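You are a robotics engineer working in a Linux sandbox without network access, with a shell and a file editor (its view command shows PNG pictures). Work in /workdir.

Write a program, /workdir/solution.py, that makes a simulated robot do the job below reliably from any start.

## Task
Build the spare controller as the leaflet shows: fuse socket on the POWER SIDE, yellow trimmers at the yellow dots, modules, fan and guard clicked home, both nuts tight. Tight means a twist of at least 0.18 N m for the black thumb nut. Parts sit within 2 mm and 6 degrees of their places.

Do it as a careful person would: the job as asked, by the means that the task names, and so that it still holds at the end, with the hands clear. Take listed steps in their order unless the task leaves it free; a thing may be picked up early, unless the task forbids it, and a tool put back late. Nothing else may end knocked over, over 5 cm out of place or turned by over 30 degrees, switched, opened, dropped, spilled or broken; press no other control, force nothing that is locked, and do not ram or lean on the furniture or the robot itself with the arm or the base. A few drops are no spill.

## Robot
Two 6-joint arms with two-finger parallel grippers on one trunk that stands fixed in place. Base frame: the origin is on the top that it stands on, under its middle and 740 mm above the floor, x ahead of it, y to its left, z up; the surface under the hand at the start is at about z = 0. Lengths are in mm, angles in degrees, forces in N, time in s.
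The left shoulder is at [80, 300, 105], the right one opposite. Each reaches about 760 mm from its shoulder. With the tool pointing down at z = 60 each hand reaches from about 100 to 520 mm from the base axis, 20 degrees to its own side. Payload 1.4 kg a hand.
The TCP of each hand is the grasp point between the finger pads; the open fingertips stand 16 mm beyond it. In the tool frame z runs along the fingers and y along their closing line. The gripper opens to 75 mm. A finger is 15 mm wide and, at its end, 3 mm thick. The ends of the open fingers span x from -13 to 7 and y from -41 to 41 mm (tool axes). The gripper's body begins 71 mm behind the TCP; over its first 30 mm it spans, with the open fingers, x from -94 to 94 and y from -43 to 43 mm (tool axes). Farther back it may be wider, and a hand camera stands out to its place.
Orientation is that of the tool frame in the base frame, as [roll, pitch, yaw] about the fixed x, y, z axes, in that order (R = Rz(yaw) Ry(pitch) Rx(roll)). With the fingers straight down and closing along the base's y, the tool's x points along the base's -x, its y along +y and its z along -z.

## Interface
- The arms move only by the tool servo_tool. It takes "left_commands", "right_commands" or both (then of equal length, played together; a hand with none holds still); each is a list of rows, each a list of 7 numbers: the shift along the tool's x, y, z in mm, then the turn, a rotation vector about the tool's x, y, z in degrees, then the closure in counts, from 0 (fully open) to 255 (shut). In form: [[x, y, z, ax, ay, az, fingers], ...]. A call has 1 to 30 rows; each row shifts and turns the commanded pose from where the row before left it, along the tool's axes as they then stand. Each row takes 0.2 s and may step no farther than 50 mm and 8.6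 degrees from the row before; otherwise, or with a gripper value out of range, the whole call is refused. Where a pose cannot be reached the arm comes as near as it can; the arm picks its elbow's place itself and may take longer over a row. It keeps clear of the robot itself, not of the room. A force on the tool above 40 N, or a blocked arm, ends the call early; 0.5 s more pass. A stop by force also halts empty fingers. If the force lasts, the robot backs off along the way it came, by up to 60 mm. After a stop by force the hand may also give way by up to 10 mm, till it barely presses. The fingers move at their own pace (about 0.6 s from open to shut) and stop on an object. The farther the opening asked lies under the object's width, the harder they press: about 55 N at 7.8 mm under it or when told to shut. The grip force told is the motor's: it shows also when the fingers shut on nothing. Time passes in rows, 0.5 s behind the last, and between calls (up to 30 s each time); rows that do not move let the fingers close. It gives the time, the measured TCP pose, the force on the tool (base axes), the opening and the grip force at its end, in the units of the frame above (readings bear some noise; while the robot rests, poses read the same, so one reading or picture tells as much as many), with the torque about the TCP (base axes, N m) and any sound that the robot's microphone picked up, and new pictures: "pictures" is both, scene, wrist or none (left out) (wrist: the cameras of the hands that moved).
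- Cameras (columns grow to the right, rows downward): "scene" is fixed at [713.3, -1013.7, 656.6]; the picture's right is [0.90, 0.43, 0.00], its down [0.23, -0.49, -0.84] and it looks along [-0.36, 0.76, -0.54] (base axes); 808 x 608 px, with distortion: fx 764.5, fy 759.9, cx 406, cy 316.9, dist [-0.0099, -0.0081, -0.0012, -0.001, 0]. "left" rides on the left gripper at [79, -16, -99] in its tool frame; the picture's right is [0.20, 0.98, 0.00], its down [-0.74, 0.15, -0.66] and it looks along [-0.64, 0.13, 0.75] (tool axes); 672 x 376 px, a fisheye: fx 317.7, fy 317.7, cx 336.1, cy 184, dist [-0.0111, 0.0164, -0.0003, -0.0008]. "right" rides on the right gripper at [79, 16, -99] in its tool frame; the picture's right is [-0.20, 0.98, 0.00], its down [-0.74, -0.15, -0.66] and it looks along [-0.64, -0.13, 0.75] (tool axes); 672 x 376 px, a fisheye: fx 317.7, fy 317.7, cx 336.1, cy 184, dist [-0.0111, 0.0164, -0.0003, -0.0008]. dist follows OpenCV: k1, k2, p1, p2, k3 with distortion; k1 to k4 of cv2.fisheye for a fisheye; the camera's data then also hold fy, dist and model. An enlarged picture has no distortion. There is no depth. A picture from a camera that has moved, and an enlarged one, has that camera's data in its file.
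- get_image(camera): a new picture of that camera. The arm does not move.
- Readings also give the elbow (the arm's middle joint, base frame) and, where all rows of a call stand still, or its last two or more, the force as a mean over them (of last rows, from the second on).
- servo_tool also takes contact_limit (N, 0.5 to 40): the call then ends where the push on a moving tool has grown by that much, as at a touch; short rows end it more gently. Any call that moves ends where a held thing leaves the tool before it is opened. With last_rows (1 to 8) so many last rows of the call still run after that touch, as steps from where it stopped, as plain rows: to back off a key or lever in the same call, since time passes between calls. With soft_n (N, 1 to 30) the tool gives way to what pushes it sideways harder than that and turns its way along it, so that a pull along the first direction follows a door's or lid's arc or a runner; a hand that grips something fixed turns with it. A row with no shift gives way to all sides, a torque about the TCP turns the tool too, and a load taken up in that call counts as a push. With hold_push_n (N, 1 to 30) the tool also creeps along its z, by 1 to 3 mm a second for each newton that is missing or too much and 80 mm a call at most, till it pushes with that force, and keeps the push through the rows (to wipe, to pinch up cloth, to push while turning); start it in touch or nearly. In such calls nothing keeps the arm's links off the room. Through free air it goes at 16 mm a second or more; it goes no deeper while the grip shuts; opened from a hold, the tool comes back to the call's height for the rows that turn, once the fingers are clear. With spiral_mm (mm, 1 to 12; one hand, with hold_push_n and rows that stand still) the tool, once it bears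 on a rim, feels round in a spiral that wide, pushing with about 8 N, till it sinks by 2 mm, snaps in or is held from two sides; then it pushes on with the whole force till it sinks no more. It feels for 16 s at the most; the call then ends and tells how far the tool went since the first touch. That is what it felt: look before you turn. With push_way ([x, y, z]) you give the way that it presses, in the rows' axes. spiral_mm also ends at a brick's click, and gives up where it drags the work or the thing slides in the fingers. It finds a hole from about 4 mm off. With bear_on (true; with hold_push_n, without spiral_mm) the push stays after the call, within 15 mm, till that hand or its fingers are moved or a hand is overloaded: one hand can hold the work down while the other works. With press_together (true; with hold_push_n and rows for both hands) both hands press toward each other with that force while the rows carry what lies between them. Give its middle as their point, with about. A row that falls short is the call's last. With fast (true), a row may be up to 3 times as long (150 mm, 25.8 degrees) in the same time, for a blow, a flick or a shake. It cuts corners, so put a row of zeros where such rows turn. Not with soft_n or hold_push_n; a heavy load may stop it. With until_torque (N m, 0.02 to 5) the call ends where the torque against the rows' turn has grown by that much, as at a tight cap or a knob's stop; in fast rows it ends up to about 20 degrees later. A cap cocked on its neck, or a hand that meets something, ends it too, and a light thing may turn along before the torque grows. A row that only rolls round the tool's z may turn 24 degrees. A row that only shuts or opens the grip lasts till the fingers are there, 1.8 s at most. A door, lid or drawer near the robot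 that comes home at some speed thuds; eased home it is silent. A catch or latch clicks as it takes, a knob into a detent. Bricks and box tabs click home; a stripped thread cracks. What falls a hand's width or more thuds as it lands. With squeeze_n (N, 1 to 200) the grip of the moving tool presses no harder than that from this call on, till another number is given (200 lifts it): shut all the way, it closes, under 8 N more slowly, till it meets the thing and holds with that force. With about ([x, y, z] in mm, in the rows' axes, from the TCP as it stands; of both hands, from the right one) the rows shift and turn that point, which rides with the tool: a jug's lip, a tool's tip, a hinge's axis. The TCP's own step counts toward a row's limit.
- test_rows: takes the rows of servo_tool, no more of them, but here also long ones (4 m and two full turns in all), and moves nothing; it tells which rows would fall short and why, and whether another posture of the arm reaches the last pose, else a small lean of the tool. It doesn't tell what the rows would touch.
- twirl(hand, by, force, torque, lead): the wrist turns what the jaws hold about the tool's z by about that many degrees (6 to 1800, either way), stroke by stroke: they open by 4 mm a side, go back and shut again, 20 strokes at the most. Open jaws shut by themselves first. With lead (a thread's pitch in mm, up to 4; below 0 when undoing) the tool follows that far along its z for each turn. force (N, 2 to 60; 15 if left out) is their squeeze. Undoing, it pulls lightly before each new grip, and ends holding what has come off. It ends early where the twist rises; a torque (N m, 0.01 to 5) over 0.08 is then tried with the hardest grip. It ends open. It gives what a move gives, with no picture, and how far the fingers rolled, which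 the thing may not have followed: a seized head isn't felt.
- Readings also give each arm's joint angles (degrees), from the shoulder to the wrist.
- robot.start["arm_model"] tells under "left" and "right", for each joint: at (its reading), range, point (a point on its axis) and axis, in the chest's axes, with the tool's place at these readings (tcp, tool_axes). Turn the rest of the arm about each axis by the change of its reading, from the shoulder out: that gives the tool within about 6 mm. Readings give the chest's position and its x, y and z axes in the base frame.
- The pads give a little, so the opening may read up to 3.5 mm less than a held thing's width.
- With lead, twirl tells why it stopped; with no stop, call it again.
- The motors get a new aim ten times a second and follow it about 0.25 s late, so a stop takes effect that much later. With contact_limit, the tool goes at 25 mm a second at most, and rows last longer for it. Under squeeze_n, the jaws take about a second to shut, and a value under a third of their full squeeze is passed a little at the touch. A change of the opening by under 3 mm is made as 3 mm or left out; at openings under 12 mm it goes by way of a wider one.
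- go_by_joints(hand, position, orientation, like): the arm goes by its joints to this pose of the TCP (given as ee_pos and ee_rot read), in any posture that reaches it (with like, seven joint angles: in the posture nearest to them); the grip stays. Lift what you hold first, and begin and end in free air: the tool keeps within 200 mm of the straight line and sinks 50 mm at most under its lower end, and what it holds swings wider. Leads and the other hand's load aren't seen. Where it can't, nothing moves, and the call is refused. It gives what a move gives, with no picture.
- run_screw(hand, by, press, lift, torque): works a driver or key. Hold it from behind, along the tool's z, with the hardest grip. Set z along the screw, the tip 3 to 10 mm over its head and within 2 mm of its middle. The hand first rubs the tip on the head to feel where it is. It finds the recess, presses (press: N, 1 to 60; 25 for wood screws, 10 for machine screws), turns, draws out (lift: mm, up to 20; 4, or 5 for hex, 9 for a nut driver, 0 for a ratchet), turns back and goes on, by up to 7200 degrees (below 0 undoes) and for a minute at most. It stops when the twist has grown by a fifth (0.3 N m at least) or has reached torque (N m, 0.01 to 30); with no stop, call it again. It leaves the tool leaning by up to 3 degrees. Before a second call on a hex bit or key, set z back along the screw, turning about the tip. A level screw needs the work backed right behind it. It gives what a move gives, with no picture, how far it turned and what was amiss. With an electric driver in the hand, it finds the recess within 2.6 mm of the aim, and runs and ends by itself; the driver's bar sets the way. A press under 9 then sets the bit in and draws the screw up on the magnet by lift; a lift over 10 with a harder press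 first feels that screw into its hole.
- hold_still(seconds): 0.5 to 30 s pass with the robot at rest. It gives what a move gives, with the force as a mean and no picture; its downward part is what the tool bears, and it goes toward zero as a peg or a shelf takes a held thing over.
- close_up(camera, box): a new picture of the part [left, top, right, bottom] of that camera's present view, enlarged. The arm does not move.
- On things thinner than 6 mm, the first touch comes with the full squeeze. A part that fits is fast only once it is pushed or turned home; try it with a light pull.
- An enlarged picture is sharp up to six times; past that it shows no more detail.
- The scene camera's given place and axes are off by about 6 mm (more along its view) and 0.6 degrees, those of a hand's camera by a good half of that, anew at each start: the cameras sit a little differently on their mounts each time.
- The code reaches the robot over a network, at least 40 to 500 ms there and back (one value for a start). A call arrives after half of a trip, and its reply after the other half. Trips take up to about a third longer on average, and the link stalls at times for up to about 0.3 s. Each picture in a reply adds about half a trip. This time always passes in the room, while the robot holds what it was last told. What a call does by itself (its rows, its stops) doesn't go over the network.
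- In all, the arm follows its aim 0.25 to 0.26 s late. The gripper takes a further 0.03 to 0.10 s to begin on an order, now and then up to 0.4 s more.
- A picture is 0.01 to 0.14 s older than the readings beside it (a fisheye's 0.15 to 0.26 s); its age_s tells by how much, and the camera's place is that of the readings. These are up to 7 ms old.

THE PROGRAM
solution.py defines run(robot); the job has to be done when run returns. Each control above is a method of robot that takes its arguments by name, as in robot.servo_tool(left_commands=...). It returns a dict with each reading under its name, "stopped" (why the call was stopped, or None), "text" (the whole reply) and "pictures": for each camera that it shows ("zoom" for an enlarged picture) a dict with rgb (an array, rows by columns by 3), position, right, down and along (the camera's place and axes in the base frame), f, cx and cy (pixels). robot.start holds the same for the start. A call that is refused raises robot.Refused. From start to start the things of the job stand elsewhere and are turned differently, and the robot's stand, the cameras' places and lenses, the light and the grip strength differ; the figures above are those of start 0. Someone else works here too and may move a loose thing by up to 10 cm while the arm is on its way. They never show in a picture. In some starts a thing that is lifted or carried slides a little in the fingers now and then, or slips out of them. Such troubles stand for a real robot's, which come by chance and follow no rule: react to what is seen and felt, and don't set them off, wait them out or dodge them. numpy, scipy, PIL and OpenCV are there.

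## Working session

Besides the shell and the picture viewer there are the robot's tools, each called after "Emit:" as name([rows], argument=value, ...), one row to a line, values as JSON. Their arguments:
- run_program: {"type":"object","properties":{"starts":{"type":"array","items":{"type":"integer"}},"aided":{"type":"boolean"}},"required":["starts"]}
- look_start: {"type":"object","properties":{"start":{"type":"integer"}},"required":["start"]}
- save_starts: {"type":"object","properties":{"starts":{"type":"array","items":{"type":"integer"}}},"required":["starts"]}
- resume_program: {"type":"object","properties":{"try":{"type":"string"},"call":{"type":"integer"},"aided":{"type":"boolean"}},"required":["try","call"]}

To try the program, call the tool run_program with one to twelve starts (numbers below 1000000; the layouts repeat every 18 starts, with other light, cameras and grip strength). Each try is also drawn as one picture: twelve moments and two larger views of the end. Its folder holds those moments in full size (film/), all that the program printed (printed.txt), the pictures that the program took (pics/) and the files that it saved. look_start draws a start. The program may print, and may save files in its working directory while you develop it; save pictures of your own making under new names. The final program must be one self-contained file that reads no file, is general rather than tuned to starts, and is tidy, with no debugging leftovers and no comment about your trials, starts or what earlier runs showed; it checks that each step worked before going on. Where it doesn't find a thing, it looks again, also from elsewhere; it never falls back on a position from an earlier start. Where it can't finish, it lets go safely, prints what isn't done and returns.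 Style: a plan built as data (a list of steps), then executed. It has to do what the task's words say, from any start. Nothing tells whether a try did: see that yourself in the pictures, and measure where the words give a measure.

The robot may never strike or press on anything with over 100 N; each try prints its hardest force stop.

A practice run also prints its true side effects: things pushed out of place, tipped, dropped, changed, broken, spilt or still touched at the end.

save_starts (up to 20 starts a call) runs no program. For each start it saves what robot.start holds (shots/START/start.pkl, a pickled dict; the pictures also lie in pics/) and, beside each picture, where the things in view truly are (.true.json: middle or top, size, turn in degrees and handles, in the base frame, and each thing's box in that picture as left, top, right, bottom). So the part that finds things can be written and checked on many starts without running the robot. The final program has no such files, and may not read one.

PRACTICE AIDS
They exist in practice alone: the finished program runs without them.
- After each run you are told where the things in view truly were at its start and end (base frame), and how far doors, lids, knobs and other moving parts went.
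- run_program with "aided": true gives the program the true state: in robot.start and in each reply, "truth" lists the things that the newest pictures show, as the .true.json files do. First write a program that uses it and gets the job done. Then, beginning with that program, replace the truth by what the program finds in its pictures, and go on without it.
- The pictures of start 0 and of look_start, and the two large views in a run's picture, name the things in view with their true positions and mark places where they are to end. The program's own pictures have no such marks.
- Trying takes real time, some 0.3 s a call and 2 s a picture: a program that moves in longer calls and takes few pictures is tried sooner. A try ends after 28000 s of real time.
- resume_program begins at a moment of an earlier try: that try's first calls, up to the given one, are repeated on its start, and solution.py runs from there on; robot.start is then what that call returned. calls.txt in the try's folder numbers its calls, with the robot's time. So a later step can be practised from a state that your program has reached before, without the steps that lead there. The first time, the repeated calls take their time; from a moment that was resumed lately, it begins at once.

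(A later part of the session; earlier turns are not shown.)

```bash
cd /workdir; cat src/h_plan.py src/c_parts.py
```

```text
# ---------------------------------------------------------------- grips and routes

GRIP_STEP = 3
WRIST = rod(-44, 0, 55, (-260, -160), "other", 8)
GAP, TIGHT_GAP = 4.0, 1.6       # between an open finger and the part: as a rule, and where room is short
# Ways to take a part, the cheapest first: cost, skew of the fingers, their slide off its middle, and gap.
MAKESHIFTS = sorted([(0.0, 0, 0, GAP)] + [(0.6 + skew / 25 + abs(slide) / 7, skew, slide, TIGHT_GAP + 0.24 * skew)
                                          for skew in (0, 9, 18, 30) for slide in (0, -3.5, 3.5)])


@cache
def hand_skin(side, opening):
    """Points on the hand, their normals, and the height by which each has to clear things."""
    near = Shape([solid for solid in fingers(opening) if solid.top[0, 2] > 0])
    far = Shape([solid for solid in fingers(opening) if solid.top[0, 2] < 0] + hand_body(side) + [WRIST])
    points, normals = map(np.concatenate, zip(near.skin(3), far.skin(7)))
    return points, normals, 0.7 + 0.02 * norm(points - (0, 0, 16), axis=1)


@cache
def crate(kind, margin):
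    """Points on the box round a part, and their normals."""
    corners = kind.shape.corners
    return Shape([box(*zip(corners.min(0) - margin, corners.max(0) + margin), "any")]).skin(6)


@dataclass
class Grip:
    """The tool's pose in a part's frame, and the part's width between the fingers."""
    pose: np.ndarray
    width: float
    clean: bool             # whether the fingers meet the part nowhere but on the pinch
    final: bool


@cache
def grips_on(kind):
    """For each pinch and either way round, a full circle of grips about the closing line."""
    grips = []
    for pinch, flip in itertools.product(kind.pinches, (1, -1)):
        window = np.array([pinch.x, pinch.y, pinch.z], float)
        middle, half, axis = window.mean(1), np.ptp(window, axis=1) / 2, np.eye(3)[pinch.axis]
        width = 2 * half[pinch.axis]
        skin = np.r_[hand_skin(1, round(width + 1, 1))[0], hand_skin(1, round(width + 2 * GAP))[0]]
        skin = skin[norm(skin, axis=1) < 2 * kind.shape.radius + 16]
        for angle in range(0, 360, GRIP_STEP):
            way = carry(spin(*axis * angle), np.roll(axis, 1))
            frame = np.eye(4)
            frame[:3, :3] = np.c_[np.cross(flip * axis, way), flip * axis, way]
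            tip = middle + np.clip(2.5 * way, -1, 1) * (half - 5.25 * abs(frame[:3, 0]))
            frame = placed(frame, tip) @ pose(-FINGER_TIP)
            points = carry(frame, skin)
            points = points[norm(points - kind.shape.middle, axis=1) < kind.shape.radius, None]
            inside = (points > kind.shape.bounds[:, 0]) & (points < kind.shape.bounds[:, 1])
            grips.append(Grip(frame, width, not inside.all(2).any(), pinch.final))
    return grips


def tilt_of(tools):
    return np.degrees(np.arccos(np.clip(-tools[..., 2, 2], -1, 1)))


@dataclass
class Room:
    """The room that one arm has for one part."""
    arm: Arm
    heights: np.ndarray

    def clearance(self, frames, points, normals, slack=0.0):
        """How far the points stay over everything, in each of these frames."""
        low = (normals @ frames[:, 2, :3].T).min(1) < -0.03
        world = carry(np.float32(frames), points[low])
        return (world[..., 2] - on_map(self.heights, world) - np.broadcast_to(slack, low.shape)[low]).min(1)

    def costs(self, tools, opening, headroom=0.0):
        """What it costs to come down to each of these tool poses; endless where the arm cannot."""
        leeway = self.arm.leeway(self.arm.solve(tools))
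        if headroom:
            leeway = np.minimum(leeway, self.arm.leeway(self.arm.solve(moved(tools, headroom * UP))) + 2)
        costs, able = np.full(len(tools), np.inf), leeway > 3
        if able.any():
            clear = self.clearance(tools[able], *hand_skin(self.arm.side, round(opening)))
            cost = 0.02 * np.maximum(15 - leeway[able], 0) + 0.002 * tilt_of(tools[able])
            costs[able] = np.where(clear > 0, cost, np.inf)
        return costs

    def table(self, frames, grips, gap, headroom=0.0):
        """The costs of all grips on a part in each of these frames, which differ only in place and yaw."""
        costs = np.full((len(frames), len(grips)), np.inf)
        for number, grip in enumerate(grips):
            tool = frames[0] @ grip.pose
            if abs(tool[2, 1]) < 0.6 and tilt_of(tool) < 62:
                costs[:, number] = self.costs(frames @ grip.pose, grip.width + 2 * gap, headroom)
                if gap > GAP:
                    costs[:, number] = np.maximum(costs[:, number], self.costs(frames @ grip.pose, grip.width + gap))
        return costs


@dataclass
class Goal:
    """Where a part is to go, and how it may be held on the way down to there."""
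    poses: list
    headroom: float
    tilt: float

    def costs(self, room, grips, give=0.0):
        """For each of the poses and each grip."""
        costs = []
        for frame in self.poses:
            tilts = tilt_of(frame @ np.array([grip.pose for grip in grips]))
            cost = room.table(moved(frame, give * UP)[None], grips, TIGHT_GAP, self.headroom)[0]
            able = (tilts <= self.tilt + 2 * give) & [grip.final for grip in grips]
            costs.append(np.where(able, cost + 0.01 * tilts, np.inf))
        return np.array(costs)


@dataclass
class Pick:
    """How a part is to be taken hold of."""
    room: Room
    grip: Grip
    gap: float
    approach: np.ndarray    # the tool's pose in the part's frame before the fingers shut


@dataclass
class Drag:
    """How a part is to be drawn along by a fingertip on its top."""
    arm: Arm
    approach: np.ndarray
    shift: np.ndarray


def fingertip_on(point, attitudes):
    """Tool poses with the lowest edge of the shut fingers on a point."""
    edges = FINGER_TIP + (5.25, 2.8, 0) * np.clip(-3 * attitudes[..., 2, :3], -1, 1)
    tools = attitudes.copy()
    tools[..., :3, 3] = point - (attitudes[..., :3, :3] @ edges[..., None])[..., 0]
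    return tools


def any_attitudes(random, count, tilt):
    """Tool attitudes that lean no farther than this."""
    first, lean, last = random.uniform(size=(3, count))
    return turning(2, 360 * first) @ turning(1, 180 - tilt * lean) @ turning(2, 360 * last)


class Route:
    """The cheapest chain of grips and stopovers that takes a thing to its goal."""

    def __init__(self, bench, thing, goal, random, direct=True, stops=120):
        self.thing, self.kind, self.random, self.grips = thing, thing.kind, random, grips_on(thing.kind)
        self.rooms = [Room(arm, bench.heights(arm, thing)) for arm in bench.arms]
        extras = np.where([grip.clean for grip in self.grips], 1.0, np.inf)
        extras = extras + [[0.7 * (not arm.calibrated)] for arm in bench.arms]
        self.stops = self.find_stops(bench, stops)
        tables = [self.table(frames) for frames in self.stops]
        picks = np.concatenate(tables) + extras
        drops = np.concatenate([self.with_leans(tables[0])] + tables[1:])
        places = np.concatenate(self.stops)[:, :2, 3]
        detours = sum(norm(places - end[:2, 3], axis=1) for end in (thing.pose, goal.poses[0])) / 2000
        values = finals = np.array([goal.costs(room, self.grips).min(0) for room in self.rooms])
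        for _ in range(3):
            self.worth = np.minimum((picks + values).min((1, 2)), np.inf if direct else 9) + detours
            firsts = (drops + self.worth[:, None, None]).min(0)
            values = np.minimum(firsts, finals)
        self.values = (values if direct else firsts) + extras      # the cost from each arm and grip on

    def table(self, frames, grips=None, gap=GAP):
        return np.stack([room.table(frames, grips or self.grips, gap) for room in self.rooms], 1)

    def pick(self, whim):
        """The best first grip, or None. A whim lets chance have a say in the choice."""
        thing, best, choice = self.thing, np.inf, None
        values = self.values + whim * self.random.uniform(size=(2, len(self.grips) // 10)).repeat(10, 1)
        for extra, skew, slide, gap in MAKESHIFTS:
            if values.min() + extra >= best:
                break
            frames = pose(thing.middle) @ turning(2, [-skew, skew]) @ pose(-thing.middle) @ thing.pose
            grips = [replace(grip, pose=moved(grip.pose, slide * np.cross(thing.pose[2, :3], grip.pose[:3, 1])))
                     for grip in self.grips]
            totals = self.table(frames, grips, gap) + values + extra
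            if totals.min() < best:
                frame, arm, number = np.unravel_index(totals.argmin(), totals.shape)
                approach = inv(thing.pose) @ frames[frame] @ grips[number].pose
                best, choice = totals.min(), Pick(self.rooms[arm], grips[number], gap, approach)
                DEV("pick cost", data=best + 100 * skew + 1000 * (slide != 0), quiet=None)
        return choice

    def drag(self):
        """The best way to draw the part to where it can be taken hold of, or None."""
        thing, count = self.thing, 150
        ways, lengths = turning(2, self.random.uniform(0, 360, count))[:, :3, 0], self.random.uniform(15, 130, count)
        frames = np.array([moved(thing.pose, shift) for shift in ways * lengths[:, None]])
        body = carry(thing.pose, crate(self.kind, -3)[0])
        swept = body + np.linspace(0.2, 1.1, 12)[:, None, None, None] * (ways * lengths[:, None])[:, None]
        bumps = (on_map(np.minimum(*(room.heights for room in self.rooms)), swept) > thing.foot + 2).mean((0, 2))
        costs = (self.table(frames) + self.values).min((1, 2)) + 30 * bumps + lengths / 400
        attitudes = any_attitudes(self.random, 1500, 62)
        for number in np.argsort(costs)[:min(12, np.isfinite(costs).sum())]:
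            tools, shift = fingertip_on(thing.towing_point(ways[number]), attitudes), ways[number] * lengths[number]
            efforts = np.array([sum(room.costs(moved(tools, share * shift), 0) for share in (0, 0.5, 1))
                                + (not room.arm.calibrated) for room in self.rooms])
            if efforts.min() < np.inf:
                arm, attitude = np.unravel_index(efforts.argmin(), efforts.shape)
                return Drag(self.rooms[arm].arm, inv(thing.pose) @ tools[attitude], shift)
        return None

    def find_stops(self, bench, count):
        """For each rest of the part, poses on bare bench."""
        random = self.random
        taken = ~bench.bare | (np.minimum(*(room.heights for room in self.rooms)) > 0)
        space = cv2.distanceTransform(np.uint8(~taken), cv2.DIST_L2, 3)
        points = bench.one("base").middle[:2] + random.uniform(-420, 420, (60 * count, 2))
        size = np.ptp(self.kind.shape.corners, axis=0)
        roomy = np.min([norm(points - arm.foot[:2], axis=1) for arm in bench.arms], 0) > 190
        points = points[roomy & (on_map(space, points) > max(size[1] / 2 + 10, 30))][:10 * count]
        stops = []
        for rest in self.kind.rests:
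            frames = turning(2, random.uniform(0, 360, len(points))) @ self.kind.resting(rest, np.zeros(2))
            frames[:, :2, 3] += points
            frames = frames[~on_map(taken, carry(frames, crate(self.kind, 10)[0][::5])).any(1)]
            stops.append(frames[random.permutation(len(frames))[:count]])
        return [frames for frames in stops if len(frames)]

    def lean_cost(self, lean):
        return 0.5 * (lean / max(self.kind.lean, 1)) ** 2

    def with_leans(self, costs):
        """A part that is let go with a lean needs only the room of the grip that is so much steeper."""
        circles = costs.reshape(costs.shape[:2] + (-1, 360 // GRIP_STEP))
        steps = int(self.kind.lean // GRIP_STEP)
        return np.min([np.roll(circles, step, -1) + self.lean_cost(step * GRIP_STEP)
                       for step in range(-steps, steps + 1)], 0).reshape(costs.shape)

    def stopover(self, pick):
        """The best pose in which to let go of the part as it is held."""
        hold, best, choice = pick.room.arm.hold, np.inf, None
        worths = np.split(self.worth, np.cumsum([len(frames) for frames in self.stops]))
        reach = int(self.kind.lean) + 2
        for drop, (frames, worth), turn, lean in itertools.product(
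                (0, 2, 5, 10, 20), zip(self.stops, worths), self.kind.turns, range(-reach, reach + 1)):
            extra = self.lean_cost(lean) + drop / 3
            frames = frames @ turn @ inv(hold) @ spin(y=lean) @ hold
            frames[:, 2, 3] -= carry(frames[0], self.kind.shape.corners)[:, 2].min()
            tools = moved(frames @ inv(hold), drop * UP)
            if extra + 1 < best and tilt_of(tools[0]) < 65 and abs(tools[0, 2, 1]) < 0.3:
                costs = pick.room.costs(tools, pick.grip.width + 2 * GAP) + np.minimum(worth, 12) + extra
                if costs.min() < best:
                    best, choice = costs.min(), frames[costs.argmin()]
                    DEV("stopover", data=np.r_[lean, tilt_of(tools[0]), best, drop, choice[2, 2]], quiet=None)
        return choice


# ---------------------------------------------------------------- the kit

STUD_X, STUD_TOP, RIM, POST_TOP, BOARD_TOP, SOCKET_TOP, HOOD_TOP = 68, 66, 15.5, 9.6, 1.6, 8.2, 34.7
DRIVER_SOCKETS = [(26 * column, 27) for column in range(-2, 3)]
RADIO_SOCKET, TERMINAL_SOCKET, FUSE_SOCKET = (46, -32), (0, -35), (-46, -33)


def socket(middle, half_x, half_y, paint="black"):
    return walls(span(half_x + 2.64, middle[0]), span(half_y + 2.62, middle[1]), 2.23,
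                 (BOARD_TOP, SOCKET_TOP), paint)


def both(x):
    return -x, x


BASE = Shape([
    box(span(83), span(53), (0, 3), "blue"), *walls(span(83), span(53), 3, (0, RIM), "blue"),
    box(span(105), span(12), (0, 3.2), "blue"),
    *[rod(x, y, 5, (3, POST_TOP), "blue") for x in (-70, 0, 70) for y in both(40)],
    *[rod(x, 0, 4.6, (3, 6.2), "metal") for x in both(95)],
    *[rod(x, 0, 2.45, z, paint, 8) for x in both(STUD_X)
      for z, paint in (((3, 55), "any"), ((55, STUD_TOP), "metal"))]])
BOARD = Shape([
    box(span(78), span(48), (0, BOARD_TOP), "board"),
    *[wall for middle in DRIVER_SOCKETS for wall in socket(middle, 6, 8.5)],
    *socket(RADIO_SOCKET, 9, 6), *socket(TERMINAL_SOCKET, 10, 4, "green"), *socket(FUSE_SOCKET, 8, 2),
    *[dot(x, 10.9, 2.7, BOARD_TOP, "yellow", 8) for x, _ in DRIVER_SOCKETS],
    *[dot(x, 0, 3.2, BOARD_TOP, "any") for x in both(STUD_X)],
    box(span(7, 38), span(7, -7), (BOARD_TOP, 2.8), "black"),
    *[rod(x, -8, 3.5, z, paint) for x in (-34, -46)
      for z, paint in (((BOARD_TOP, 9.4), "black"), ((9.4, 9.6), "metal"))],
    box(span(15), span(6.9, -8), (BOARD_TOP, 3.6), "metal"),
    *[box(span(0.78, x), span(6.9, -8), (BOARD_TOP, 19.4), "metal") for x in np.linspace(-14.25, 14.25, 7)]])
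DRIVER = Shape([
    box(span(6.1), span(8.5), (0, 9), "black", 0.6), box(span(8.1), span(11.05), (9, 11), "purple", 0.2),
    box(span(6.95), span(7.08, 3), (11, 14), "metal"),
    *[box(span(0.75, x), span(7.08, 3), (11, 24.1), "metal") for x in np.linspace(-6.2, 6.2, 5)],
    box(span(3.55), span(2.6, -8), (11, 14.9), "yellow", 0.5)])
RADIO = Shape([
    box(span(9), span(6), (0, 9), "black", 1.0), box(span(12.5), span(8), (9, 11.1), "navy", 0.3),
    box(span(9), span(6.2), (11.1, 20.1), "metal", 0.8)])
TERMINAL = Shape([
    box(span(10), span(4), (0, 7.7), "green", 1.0), box(span(11), span(6.5), (7.7, 21.7), "green", 1.0),
    *[rod(x, 0, 1.75, (21.7, 22.2), "any", 8) for x in (-7.5, -2.5, 2.5, 7.5)]])
FUSE = Shape([box(span(8), span(2.05), (0, 7.7), "red", 0.7), box(span(9.5), span(3.5), (7.7, 20.7), "red", 0.7)])
HOOD = Shape([
    box(span(83), span(53), (0, HOOD_TOP), "blue"), *walls(span(28.3), span(28.3), 2.9, (HOOD_TOP, 44.4), "blue"),
    dot(0, 0, 22, HOOD_TOP, "black", 24), *[dot(x, 0, 3.3, HOOD_TOP, "any") for x in both(STUD_X)]])
FAN = Shape([
    prism([(-22, -25), (22, -25), (25, -22), (25, 22), (22, 25), (-22, 25), (-25, 22), (-25, -22)],
          (0, 19.2), "black"), dot(0, 0, 9.2, 19.2, "white", 16)])
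GUARD = Shape([
    box(span(28), span(28), (0, 9.5), "white"),
    *[box(span(4.37, 11.22 * x), span(4.37, 11.22 * y), (9.45, 9.52), "any")
      for x, y in itertools.product((-1.5, -0.5, 0.5, 1.5), repeat=2)]])
LOBE = np.array([(10.82, -4.48), (13.2, -1), (13.2, 1), (10.82, 4.48)])
NUT = Shape([
    *[shifted(spin(z=turn), prism(np.r_[LOBE, -LOBE], (3.9, 14.8), "black")) for turn in np.arange(22.5, 180, 45)],
    rod(0, 0, 6, (0, 3.9), "any", 8), dot(0, 0, 4.3, 14.8, "metal"), dot(0, 0, 2.8, 14.83, "any")])
TRAY, RAIL = (Shape([box(span(x), span(y), (0, 11.9), "any"), box(span(x), span(y), (11.9, 12), "wood")])
              for x, y in ((95, 55), (45, 6)))
LEAFLET = Shape([shifted(spin(x=63), box(span(210), (0, 297), (-2, 0), "paper"))])
# The room that the leaflet's stand and the wall behind it take up.
BACKDROP = Shape([box(span(210), (10 * step, 195), (0, 20 * step + 15), "other") for step in range(14)]
                 + [box(span(3000), (200, 600), (0, 1000), "other")])


@dataclass
class Pinch:
    """Where the fingers may close on a part: their axis, and the box that the fingertips keep to."""
    axis: int
    x: tuple
    y: tuple
    z: tuple
    final: bool = True      # whether the hand's camera sees enough to fit the part when it is held so


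@dataclass(eq=False)
class Kind:
    """A kind of part. Its frame stands at the middle of its underside, as it is when fitted."""
    name: str
    shape: Shape
    key: str                # the paint by which it is spotted
    symmetry: int = 1       # how often it looks the same in a full turn
    count: int = 1
    pinches: tuple = ()
    lying: tuple = ()       # how else than upright it may be laid down
    fallen: tuple = ()      # how else it may come to rest
    lean: float = 0.0       # how far from upright it may be let go, and still stand
    floor: float = None     # the height at which other things may lie in it or on it

    @property
    def rests(self):
        return [np.eye(4), *self.lying]

    @property
    def turns(self):
        return [spin(z=360 * step / self.symmetry) for step in range(self.symmetry)]

    def resting(self, attitude, point, level=0.0):
        """Its pose in this attitude, with its middle over a point and its foot on a level."""
        frame = placed(attitude, (0, 0, 0))
        middle, corners = carry(frame, self.shape.middle), carry(frame, self.shape.corners)
        return moved(frame, (*(point[:2] - middle[:2]), level - corners[:, 2].min()))

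    def attitudes(self, step):
        """Every way in which it may rest, turned in such steps."""
        return [spin(z=yaw) @ rest for number, rest in enumerate([*self.rests, *self.fallen])
                for yaw in np.arange(0, 360 / (1 if number else self.symmetry), step)]

    def apart(self, a, b):
        """The angle between two of its poses, as far as they can be told apart."""
        return min(norm(turn_of(inv(a) @ b @ turn)) for turn in self.turns)


ON_FLANK, ON_END_OR_HEAD = (spin(x=90),), (spin(y=90), spin(x=180))
KINDS = {kind.name: kind for kind in [
    Kind("base", BASE, "blue", 2, floor=3),
    Kind("leaflet", LEAFLET, "paper"),
    Kind("tray", TRAY, "wood", 2, floor=8),
    Kind("rail", RAIL, "wood", 2, count=2),
    Kind("board", BOARD, "board", floor=BOARD_TOP, pinches=(
        Pinch(0, span(15), span(6, -8), (4.5, 19)), Pinch(1, span(6), span(6.9, -8), (4.5, 19), final=False))),
    Kind("driver", DRIVER, "purple", count=5, lying=(spin(y=94), spin(y=-94)),
         fallen=(spin(x=94), spin(x=-94), spin(x=180)), lean=10, pinches=(
        Pinch(0, span(7), span(5.5, 3), (13, 24)), Pinch(1, span(4.5), span(7.1, 3), (16.5, 27)),
        Pinch(1, span(5), span(11), (4, 16)), Pinch(2, span(4.5), span(5.5, 3), (0, 24.1)))),
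    Kind("radio", RADIO, "navy", 2, lying=ON_FLANK, fallen=ON_END_OR_HEAD, lean=8, pinches=(
        Pinch(0, span(9), span(4.5), (12.8, 23)), Pinch(1, span(5.5), span(6.2), (12.8, 22)),
        Pinch(0, span(12.5), span(5), (4, 16)), Pinch(2, span(5.5), span(4.5), (0, 20.1)))),
    Kind("terminal block", TERMINAL, "green", 2, lying=ON_FLANK, fallen=ON_END_OR_HEAD, lean=6, pinches=(
        Pinch(0, span(11), span(4), (11, 20)), Pinch(1, span(5.5), span(6.5), (10.5, 20)),
        Pinch(2, span(5.5), span(4), (0, 22)))),
    Kind("fuse", FUSE, "red", 2, lying=ON_FLANK, fallen=ON_END_OR_HEAD, lean=6, pinches=(
        Pinch(0, span(9.5), span(2.3), (10.5, 19)), Pinch(1, span(5.5), span(3.5), (10, 19)),
        Pinch(2, span(5.5), span(2.3), (0, 20.7)))),
    Kind("hood", HOOD, "blue", 2, floor=HOOD_TOP, pinches=(
        Pinch(0, span(28.3), span(9), (36.5, 44)), Pinch(1, span(9), span(28.3), (36.5, 44)))),
    Kind("fan", FAN, "black", 4, pinches=(Pinch(0, span(25), span(9), (11.5, 19)),)),
    Kind("guard", GUARD, "white", 4, pinches=(Pinch(0, span(28), span(9), (2, 9.5)),)),
    Kind("nut", NUT, "black", 8, count=2, pinches=(Pinch(0, span(12.4), span(6), (4, 14)),)),
]}
```

```bash
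cd /workdir; cat src/j_look.py; grep -v -E ' lag |spot |  >' runs/041_start40/log.txt | sed -n '/radio/,$p' | head -60 | cut -c1-200
```

```text
# ---------------------------------------------------------------- looking

SPOTTING_ORDER = ("hood", "tray", "board", "rail", "fuse", "terminal block", "driver", "radio", "fan", "guard", "nut")


def lettering(view, base_pose):
    """How much more print the base's floor shows on its -y side than on its +y side."""
    def print_on(side):
        strip = np.stack(np.meshgrid(np.linspace(-36, 36, 144), side * np.linspace(19, 27, 16), [3]), -1)[:, :, 0]
        light = view.tones_at(view.project(carry(base_pose, strip)))[..., 0]
        return np.median(light.reshape(16, 9, 16).std((0, 2)))
    return print_on(-1) - print_on(1)


class Looker(Mover):
    """Keeps the knowledge of the bench up to date."""

    def __init__(self, robot):
        super().__init__(robot)
        self.calibration = None
        self.scene, self.scene_error = robot.start["pictures"]["scene"], np.eye(4)

    def with_arms(self, view):
        for arm in self.arms:
            view.arms += arm.bodies(arm.joints)
            if arm.held:
                arm.held.pose = arm.tool @ arm.hold
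        return view

    def picture(self, arm, point, radius):
        return self.with_arms(arm.view(point, radius))

    def overview(self, turn=PARKED[0]):
        """The scene camera's view, with the arms turned out of its way."""
        for arm in self.arms:
            self.park(arm, np.r_[turn * arm.side, (PARKED if turn > 120 else FOLDED)[1:]])
        view = self.with_arms(scene_view(self.robot))
        view.camera = self.scene_error @ view.camera
        return view

    def spot_all(self, view, close):
        for name in SPOTTING_ORDER:
            self.bench.spot(view, name, close)
        self.bench.chart(view)

    def get_bearings(self):
        """Finds the base, its POWER SIDE, the leaflet and the parts, and makes the cameras agree."""
        self.bench.things, self.scene_error = [], np.eye(4)
        for turn in (PARKED[0], 100, 60):
            view = self.overview(turn)
            self.bench.spot(view, "hood")
            self.bench.spot(view, "base")
            if self.bench.all("base"):
                break
        else:
            raise Trouble("the base is not to be seen")
        base = self.bench.one("base")
        self.bench.veil(view, base)
        seen = view.refine(BASE, base.pose, (10, 3), 3).pose
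        point = view.on_level(view.project(carry(seen, 10 * UP)), 10)[0]
        base.pose, base.seated = pose(point * (1, 1, 0), (0, 0, heading(seen[:3, 0]))), True
        self.bench.spot_leaflet(view)
        self.calibration = Calibration(self.arms, base.pose)
        side = self.calibrate(min(self.arms, key=lambda arm: norm(arm.foot - base.middle)))
        if abs(side) < 0.1:
            raise Trouble("the words POWER SIDE are not to be read")
        base.pose, base.error = base.pose @ spin(z=180 * (side < 0)), 1.5
        turn = aligning(point - view.eye, carry(base.pose, 10 * UP) - view.eye)
        self.scene_error = pose(view.eye) @ turn @ pose(-view.eye)
        view.camera, self.bench.things = self.scene_error @ view.camera, [base]
        self.bench.spot_leaflet(view)
        self.spot_all(view, close=False)
        self.survey(base.middle, 115)
        for name in ("hood", "board"):
            if self.bench.lacks(name):
                self.search(name)

    def calibrate(self, arm):
        """Looks at the work from several sides; tells on which side the base's floor is lettered."""
        base, sides = self.bench.one("base"), []
        work = max((thing for thing in self.bench.things if thing.seated and thing.kind.floor),
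                   key=lambda thing: thing.pose[2, 3])
        for roll, pitch in ((0, 170), (70, 150), (-70, 150), (0, 125), (40, 170), (-40, 135), (0, 150)):
            def liking(joints):
                return (abs(joints[:, 5] - roll) + abs(joints[:, 1:4].sum(1) - pitch)) / 30
            joints = self.vantage(arm, work.pose[:3, 3], 280, liking=liking)
            if joints is None:
                continue
            arm.open_to(30, now=False)
            self.travel(arm, joints)
            if not sides and not arm.find_mount():
                continue
            view = self.picture(arm, work.middle, 135 if sides else 190)
            self.bench.veil(view, work, base)
            guesses = [work.pose @ spin(z=yaw) for yaw in ((0,) if sides else range(-8, 9, 2))]
            fit = view.locate(work.kind, guesses, 25 if sides else 70, (20, 6), apart=1)
            DEV("calibrate", view, [(work.kind.shape, fit)], offset(fit.pose, work.pose))
            if fit.score > GOOD_FIT:
                sides.append(lettering(view, fit.pose))
                found = self.calibration.add(arm, fit.pose @ inv(work.pose) @ base.pose, fit.spread)
                change = nearest(base.kind, found, base.pose) @ inv(base.pose)
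                self.scene_error = change @ self.scene_error
                for thing in self.bench.things:
                    thing.pose = change @ thing.pose
                DEV("trim", None, [], np.r_[arm.trim, sum(sides)])
            if len(sides) == 4:
                break
        arm.calibrated = len(sides) > 1
        if not arm.calibrated:
            raise Trouble(f"the {arm.name} hand's camera does not find the {work.kind.name}")
        return sum(sides)

    def face(self, point, distance, slant=0):
        """Brings a hand's camera over a point; gives that arm, or None if neither gets there."""
        for arm in sorted(self.arms, key=lambda arm: (not arm.calibrated, norm(arm.foot - point))):
            joints = self.vantage(arm, point, distance, slant)
            if joints is not None:
                if not arm.calibrated:
                    self.calibrate(arm)
                arm.open_to(FULL_OPENING, now=False)
                self.travel(arm, joints)
                return arm
        return None

    def survey(self, point, radius):
        """Looks down on a place with a hand's camera, and finds all loose things there anew."""
        arm, bench = self.face(point, 1.2 * radius + 110), self.bench
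        if arm is None:
            return
        view = self.picture(arm, point, radius)
        bench.veil(view, *bench.loose())
        shown = [thing for thing in bench.loose() if view.outline(thing.kind.shape, thing.pose, 100)[-1] > 0.8]
        bench.things = [thing for thing in bench.things if thing not in shown]
        self.spot_all(view, close=True)
        for thing in shown:
            if bench.lacks(thing.kind.name) and not bench.taken(thing):
                bench.veil(view)
                fit = view.locate(thing.kind, [thing.pose], 12, (6, 6, 4, 4, 4, 6))
                if fit.score > GOOD_FIT:
                    bench.put(thing, fit.pose)
                if fit.score > GOOD_FIT or not on_map(bench.bare, thing.middle):
                    thing.error = 1.5 if fit.score > GOOD_FIT else max(thing.error, 5.0)
                    bench.things.append(thing)
        DEV("survey", view, [(t.kind.shape, Fit(t.pose)) for t in self.bench.loose()], point)

    def search(self, name):
        """Looks for a loose part: from afar, then with the hands' cameras wherever the bench is not bare."""
        bench, base = self.bench, self.bench.one("base")
        self.spot_all(self.overview(), close=False)
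        doubt = cv2.blur(np.float32(~bench.bare & (bench.heights(self.arms[0], clutter=0) < 2)), (151, 151))
        grid = carry(base.pose, [(x, y, 0) for x in range(-480, 481, 160) for y in range(-320, 321, 160)])
        grid = [point for point in grid if on_map(doubt, point) > 0]
        for point in sorted(grid, key=lambda point: norm(point - base.middle) / 1000 - min(on_map(doubt, point), 0.2)):
            if bench.loose(name):
                break
            self.survey(point, 135)
        if not bench.loose(name):
            raise Trouble(f"the {name} is nowhere to be found")

    def find(self, name, point):
        """The loose part of a kind that is nearest to a point, as a close look shows it."""
        bench = self.bench
        for _ in range(5):
            if not bench.loose(name):
                self.search(name)
            thing = min(bench.loose(name), key=lambda each: norm(each.middle - point))
            point, thing.error = thing.middle, max(thing.error, 5.0)
            self.survey(point, thing.kind.shape.radius + 65)
            found = [each for each in bench.loose(name) if norm(each.middle - point) < 40 and each.error < 2]
            if found:
                return min(found, key=lambda each: norm(each.middle - point))
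            bench.things = [each for each in bench.things if each is not thing]
            self.survey(point, 150)
        raise Trouble(f"the {name} is not to be made out")

    def sight(self, arm, thing, reach, spread):
        """The pose of a thing as this hand's camera sees it from where it is."""
        view = self.picture(arm, thing.middle, 1.1 * thing.kind.shape.radius + reach)
        self.bench.veil(view, thing)
        fit = view.hunt(thing.kind.shape, thing.pose, spread, [view.locate(thing.kind, [thing.pose], reach, spread).pose])
        DEV("sight " + thing.kind.name, view, [(thing.kind.shape, fit)], offset(thing.pose, fit.pose))
        if not fit.likely:
            raise Trouble(f"the {thing.kind.name} is not where it was")
        return fit.pose

    def watch(self, thing, host):
        """The pose of a thing in the frame of its host, as the scene camera sees the two."""
        view = self.with_arms(scene_detail(self.robot, self.scene, host.middle, host.kind.shape.radius + 15))
        view.camera = self.scene_error @ view.camera
        self.bench.veil(view, host)
        under = view.refine(host.kind.shape, host.pose, (3, 0.7), 3)
        self.bench.veil(view, thing, host)
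        over = view.refine(thing.kind.shape, under.pose @ inv(host.pose) @ thing.pose, (2, 0.7), 4)
        DEV("watch " + thing.kind.name, view, [(thing.kind.shape, over), (host.kind.shape, under)], np.r_[offset(host.pose, under.pose), offset(inv(host.pose) @ thing.pose, inv(under.pose) @ over.pose)])
        if min(under.score, over.score) < 0.7 * GOOD_FIT:
            raise Trouble(f"the {thing.kind.name} is not to be made out over the {host.kind.name}")
        return inv(under.pose) @ over.pose
387 route radio left  [  3.9   4.   20.1  18.  148.5 179.1   8. ]
390 sight radio 0.82x0.86/1.00 [-2.97  2.12  3.   -0.26 -0.92 -0.46]
392 at grip  [ 0.43 -0.05  0.37 -0.36 -0.01 -0.08 17.55  0.3 ]
393 shut  [19.3 20.1  0.5 -0.5  0.6 -0.4 -0.2 -0.1]
395 hold radio 0.93x0.84/0.88 [-0.73  0.39  1.22  1.05  2.35  0.16 19.3 ]
395 set down  [137.3 598.5   8.    0.   16.1   2.8   0.    0. ]
399 hold radio 0.92x0.79/0.80 [ 0.22 -0.32  0.77  0.62  1.37  0.45 19.3 ]
400 touch  [ 8.    1.3  -2.69  2.79 -0.49 -1.03 -0.06 -0.3  -1.8   0.  ]
406 survey  [139.1 585.7   8.3]
406 route radio left  [  2.3   4.   12.4  51.  139.  585.6  14.5]
409 sight radio 0.25x0.27/1.00 [ 4.08 -4.4  -4.37  0.62  0.27 -1.73]
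409 TROUBLE radio  the radio is not where it was @ persist>fit>fetch>take>pick>reach_for>sight
416 survey  [139.  585.6  14.5]
416 route radio left  [  2.5   4.   18.   48.1 139.3 585.9   8. ]
419 sight radio 0.72x0.47/1.00 [ 2.63 -0.98  4.42  0.53 -0.32 -1.97]
423 at grip  [ 0.5  1.2  0.1  0.3 -0.3  0.3 48.4 -0.7]
425 shut  [23.5 18.   1.2  0.  -0.   0.1 -0.3 -0.3]
425 TROUBLE radio  the fingers missed the radio @ persist>fit>fetch>take>pick
432 survey  [139.3 585.9   8. ]
432 route radio left  [  3.1   4.   18.   47.9 138.4 590.5   8. ]
435 sight radio 0.58x0.69/1.00 [ 2.02  0.06  3.3  -0.29  0.3   1.04]
439 at grip  [ 0.9  0.3 -0.3  0.2 -0.  -0.  47.4 -0.7]
441 shut  [24.1 18.  -0.3 -0.1 -0.4 -0.  -0.2  0. ]
441 TROUBLE radio  the fingers missed the radio @ persist>fit>fetch>take>pick
448 survey  [138.4 590.5   8. ]
448 route radio left  [  2.5   4.   25.   43.  139.2 589.9   8.5]
451 sight radio 0.68x0.77/1.00 [ 3.1  -0.7   3.7   0.6  -1.61 -1.61]
453 at grip  [ 0.5  1.5 -0.3  0.1 -0.1  0.2 43.4 -0.7]
455 shut  [24.1 25.  -0.8 -1.7 -1.5 -0.2 -0.1 -0. ]
457 hold radio 0.90x0.67/0.85 [-1.5  0.1 -1.5  0.2  3.   0.  24.1]
457 set down  [154.  526.    0.    0.   29.8   1.2   0.    1. ]
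460 hold radio 0.97x0.75/0.85 [-0.1 -0.2 -1.  -0.5 -1.9 -0.2 24.1]
461 touch  [ 8.    0.39  0.48  3.65 -0.38 -0.58  0.24  0.   -1.5   0.6 ]
467 survey  [154.1 526.4  10.2]
467 route radio left  [  1.3   4.   12.4   2.9 154.5 525.2  10.1]
470 sight radio 0.91x0.80/1.00 [ 1.67  0.47  1.34  2.1  -0.96 -0.76]
473 at grip  [-0.13  0.94 -0.07  0.14  0.04 -0.01  4.94 -0.09]
474 shut  [14.6  12.4  -0.03  0.46  0.54  0.14  0.14 -0.1 ]
474 TROUBLE radio  the fingers missed the radio @ persist>fit>fetch>take>pick
481 survey  [154.5 525.2  10.1]
481 route radio left  [  1.7   4.   12.4   3.1 156.3 522.8  10.1]
484 sight radio 0.84x0.80/1.00 [ 0.26  2.25  1.55  2.15 -0.65 -0.57]
489 at grip  [ 0.43  0.03  0.11  0.18  0.04 -0.07  5.15 -0.09]
490 shut  [14.6  12.4   0.33  0.51  0.48  0.18 -0.16  0.02]
490 TROUBLE radio  the fingers missed the radio @ persist>fit>fetch>take>pick
497 survey  [156.3 522.8  10.1]
497 route radio left  [  1.7   4.   12.4   0.5 155.3 524.   10.1]
500 sight radio 0.85x0.80/1.00 [ 0.84  0.35  1.31  0.05 -0.83 -0.41]
505 at grip  [ 0.5  -0.37 -0.1   0.06 -0.22  0.11  0.15 -0.  ]
506 shut  [12.   12.4   0.39 -0.76 -0.76  0.07  0.08  0.11]
508 hold radio 0.83x0.75/0.70 [ 0.04 -0.24 -1.69  0.04 -1.03 -0.16 12.  ]
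508 CHECKPOINT radio held  [wall 1235 cpu 326] t=937
511 hold radio 0.90x0.74/0.69 [ 0.05 -0.09 -0.41  0.07  0.76  0.07 12.  ]
512 sight board 0.86x0.70/0.47 [-0.82  0.03  0.62  0.14  0.53  0.08]
512 line up  [-0.1 -0.7 29.8 -0.7  0.9 -0.6]
514 hold radio 0.92x0.69/0.74 [ 0.13  0.06  0.    0.38 -0.07  0.17 12.  ]
515 sight board 0.87x0.71/0.42 [-0.98  0.44  0.36  0.26  0.46  0.21]
515 line up  [-0.37  0.55 11.39 -0.33  0.14 -0.4 ]
519 before  [-0.04 -0.74  8.7  -0.24  0.13  0.1 ]
520 enter  [ 0.82 -0.85  5.29 -0.43 -0.07  0.11  0.6   0.7   6.8 ]
```

```bash
cd /workdir; for d in runs/040* runs/041*; do echo "== $d"; grep -v -E ' lag |spot |  >' $d/log.txt | grep -B4 -E 'TROUBLE.*fingers missed' | grep -E 'route|sight|shut' | cut -c1-130; done
```

```text
== runs/040_start22
== runs/040_start26
214 route driver right  [1804.1    5.9   14.2   34.   486.1 -252.     8. ]
217 sight driver 0.78x0.94/1.00 [-1.9   0.22 -3.79 -1.23  1.01  0.59]
224 shut  [ 0.   14.2  -2.59  0.89 -4.32  0.88  0.95 -0.56]
569 route terminal block right  [3005.9    8.8   22.    43.8  705.  -302.6    6.9]
572 sight terminal block 0.86x0.90/1.00 [ 0.1   0.18  5.7   0.36 -0.16 -0.07]
579 shut  [  0.   22.   -6.7   0.2 -11.8   0.1   2.2   0.1]
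== runs/040_start30
== runs/040_start36
56 route driver right  [ 904.6    3.8   14.2   24.9  366.8 -231.3   11. ]
59 sight driver 0.84x0.88/0.91 [-0.2  -0.43 -1.2   1.43  0.51 -0.17]
64 shut  [18.5  14.2   1.14  0.47 -1.79 -0.29  0.03 -0.6 ]
== runs/041_start19
508 route radio right  [   2.5    4.    18.    46.8  351.8 -310.7    8.1]
511 sight radio 0.73x0.50/1.00 [ 3.53 -0.69  0.55  0.79  2.15  1.08]
515 shut  [23.6 18.   0.2  0.2 -1.5  0.1  0.2 -0.2]
522 route radio right  [   2.3    4.    18.    48.   352.8 -311.9    8. ]
525 sight radio 0.72x0.50/1.00 [ 2.11 -0.23  0.96  0.24  0.43  0.3 ]
529 shut  [23.6 18.   0.1 -0.2 -0.8 -0.2  0.1 -0.1]
== runs/041_start20
540 route radio right  [   1.2    4.    12.4    1.2  403.5 -396.9   10.3]
543 sight radio 0.83x0.82/1.00 [-0.3   0.43  1.62  0.87 -1.64  0.71]
550 shut  [14.7  12.4   1.04 -0.6   2.01 -0.25 -0.34  0.09]
651 route fuse right  [   3.7    4.    20.7    8.7  492.2 -121.7    7.8]
654 sight fuse 0.56x0.98/1.00 [ 0.06  0.66 -0.5  -0.87  1.53 -4.39]
661 shut  [12.  20.7  0.6 -0.4 -2.6  0.   0.1  0. ]
== runs/041_start21
== runs/041_start23
365 route driver right  [1803.9    5.9   14.2   49.   560.2 -210.5    8. ]
368 sight driver 0.92x0.74/1.00 [ 3.46  0.87 -3.92 -1.02  0.12 -0.15]
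374 shut  [ 0.   14.2  -3.05  0.87 -3.31  0.24  0.95 -0.33]
616 route radio right  [  2.6   4.   18.   47.8 199.8 -43.    8. ]
619 sight radio 0.72x0.60/1.00 [ 3.19  2.2   1.78 -0.16  0.52  0.63]
626 shut  [23.5 18.   0.1  1.   0.9  0.2 -0.1 -0. ]
663 route radio left  [  1.    4.   12.4   0.2 195.6  -9.9  10.1]
670 sight radio 0.95x0.79/1.00 [ 5.85 -1.29  1.4  -0.01 -2.11 -0.15]
675 shut  [14.8  12.4   0.39  0.18  1.08 -0.15 -0.11  0.04]
723 route radio left  [  3.8   4.   18.    3.  185.3  59.8   8. ]
726 sight radio 0.68x0.76/1.00 [ 3.2  -3.03  2.67 -1.06  1.25  1.65]
730 shut  [20.4 18.   0.3  0.1 -0.4  0.  -0.2  0. ]
737 route radio right  [1803.9    5.9   18.    43.3  187.9   57.2    8.4]
745 sight radio 0.83x0.86/1.00 [ 2.84  3.59  2.54 -1.29  0.12 -0.59]
752 shut  [22.7 18.   0.3  0.3  1.8  0.3 -0.1 -0. ]
819 route radio left  [  2.8   4.   18.   48.2 143.7 -57.3   8. ]
826 sight radio 0.78x0.54/1.00 [ 7.67 -2.84  3.74 -0.29 -0.14 -0.28]
829 shut  [23.9 18.  -0.6  0.4  0.1  0.3  0.1 -0.1]
== runs/041_start24
== runs/041_start25
440 route radio right  [   2.5    4.    18.    48.   630.5 -186.6    8. ]
443 sight radio 0.74x0.82/1.00 [-0.42 -2.    2.42  0.05  0.05  0.66]
448 shut  [24.  18.  -0.2 -0.3 -0.   0.1 -0.4 -0.1]
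603 route fuse right  [3005.9    8.8   20.7   36.   448.4 -347.8    3.5]
606 sight fuse 0.92x0.90/0.95 [ 4.49 -1.88 -0.29 -0.88  0.95  0.51]
610 shut  [25.5 20.7  0.4 -0.   0.   0.  -0.1 -0.2]
1257 sight nut 0.80x0.84/1.00 [-0.2 -2.1  0.4 -1.   0.4 22.8]
1265 sight nut 0.74x0.83/1.00 [-0.25 -0.99  0.55 -0.71  0.05  2.13]
== runs/041_start27
914 route nut right  [902.2   3.8  24.8   0.  512.  -71.5   7.4]
917 sight nut 0.87x0.70/1.00 [ 2.61  1.8   2.84  1.73 -0.3  -0.08]
924 shut  [14.6 24.8  1.   0.6  1.3  0.3 -0.1  0. ]
== runs/041_start40
416 route radio left  [  2.5   4.   18.   48.1 139.3 585.9   8. ]
419 sight radio 0.72x0.47/1.00 [ 2.63 -0.98  4.42  0.53 -0.32 -1.97]
425 shut  [23.5 18.   1.2  0.  -0.   0.1 -0.3 -0.3]
432 route radio left  [  3.1   4.   18.   47.9 138.4 590.5   8. ]
435 sight radio 0.58x0.69/1.00 [ 2.02  0.06  3.3  -0.29  0.3   1.04]
441 shut  [24.1 18.  -0.3 -0.1 -0.4 -0.  -0.2  0. ]
467 route radio left  [  1.3   4.   12.4   2.9 154.5 525.2  10.1]
470 sight radio 0.91x0.80/1.00 [ 1.67  0.47  1.34  2.1  -0.96 -0.76]
474 shut  [14.6  12.4  -0.03  0.46  0.54  0.14  0.14 -0.1 ]
481 route radio left  [  1.7   4.   12.4   3.1 156.3 522.8  10.1]
484 sight radio 0.84x0.80/1.00 [ 0.26  2.25  1.55  2.15 -0.65 -0.57]
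490 shut  [14.6  12.4   0.33  0.51  0.48  0.18 -0.16  0.02]
```

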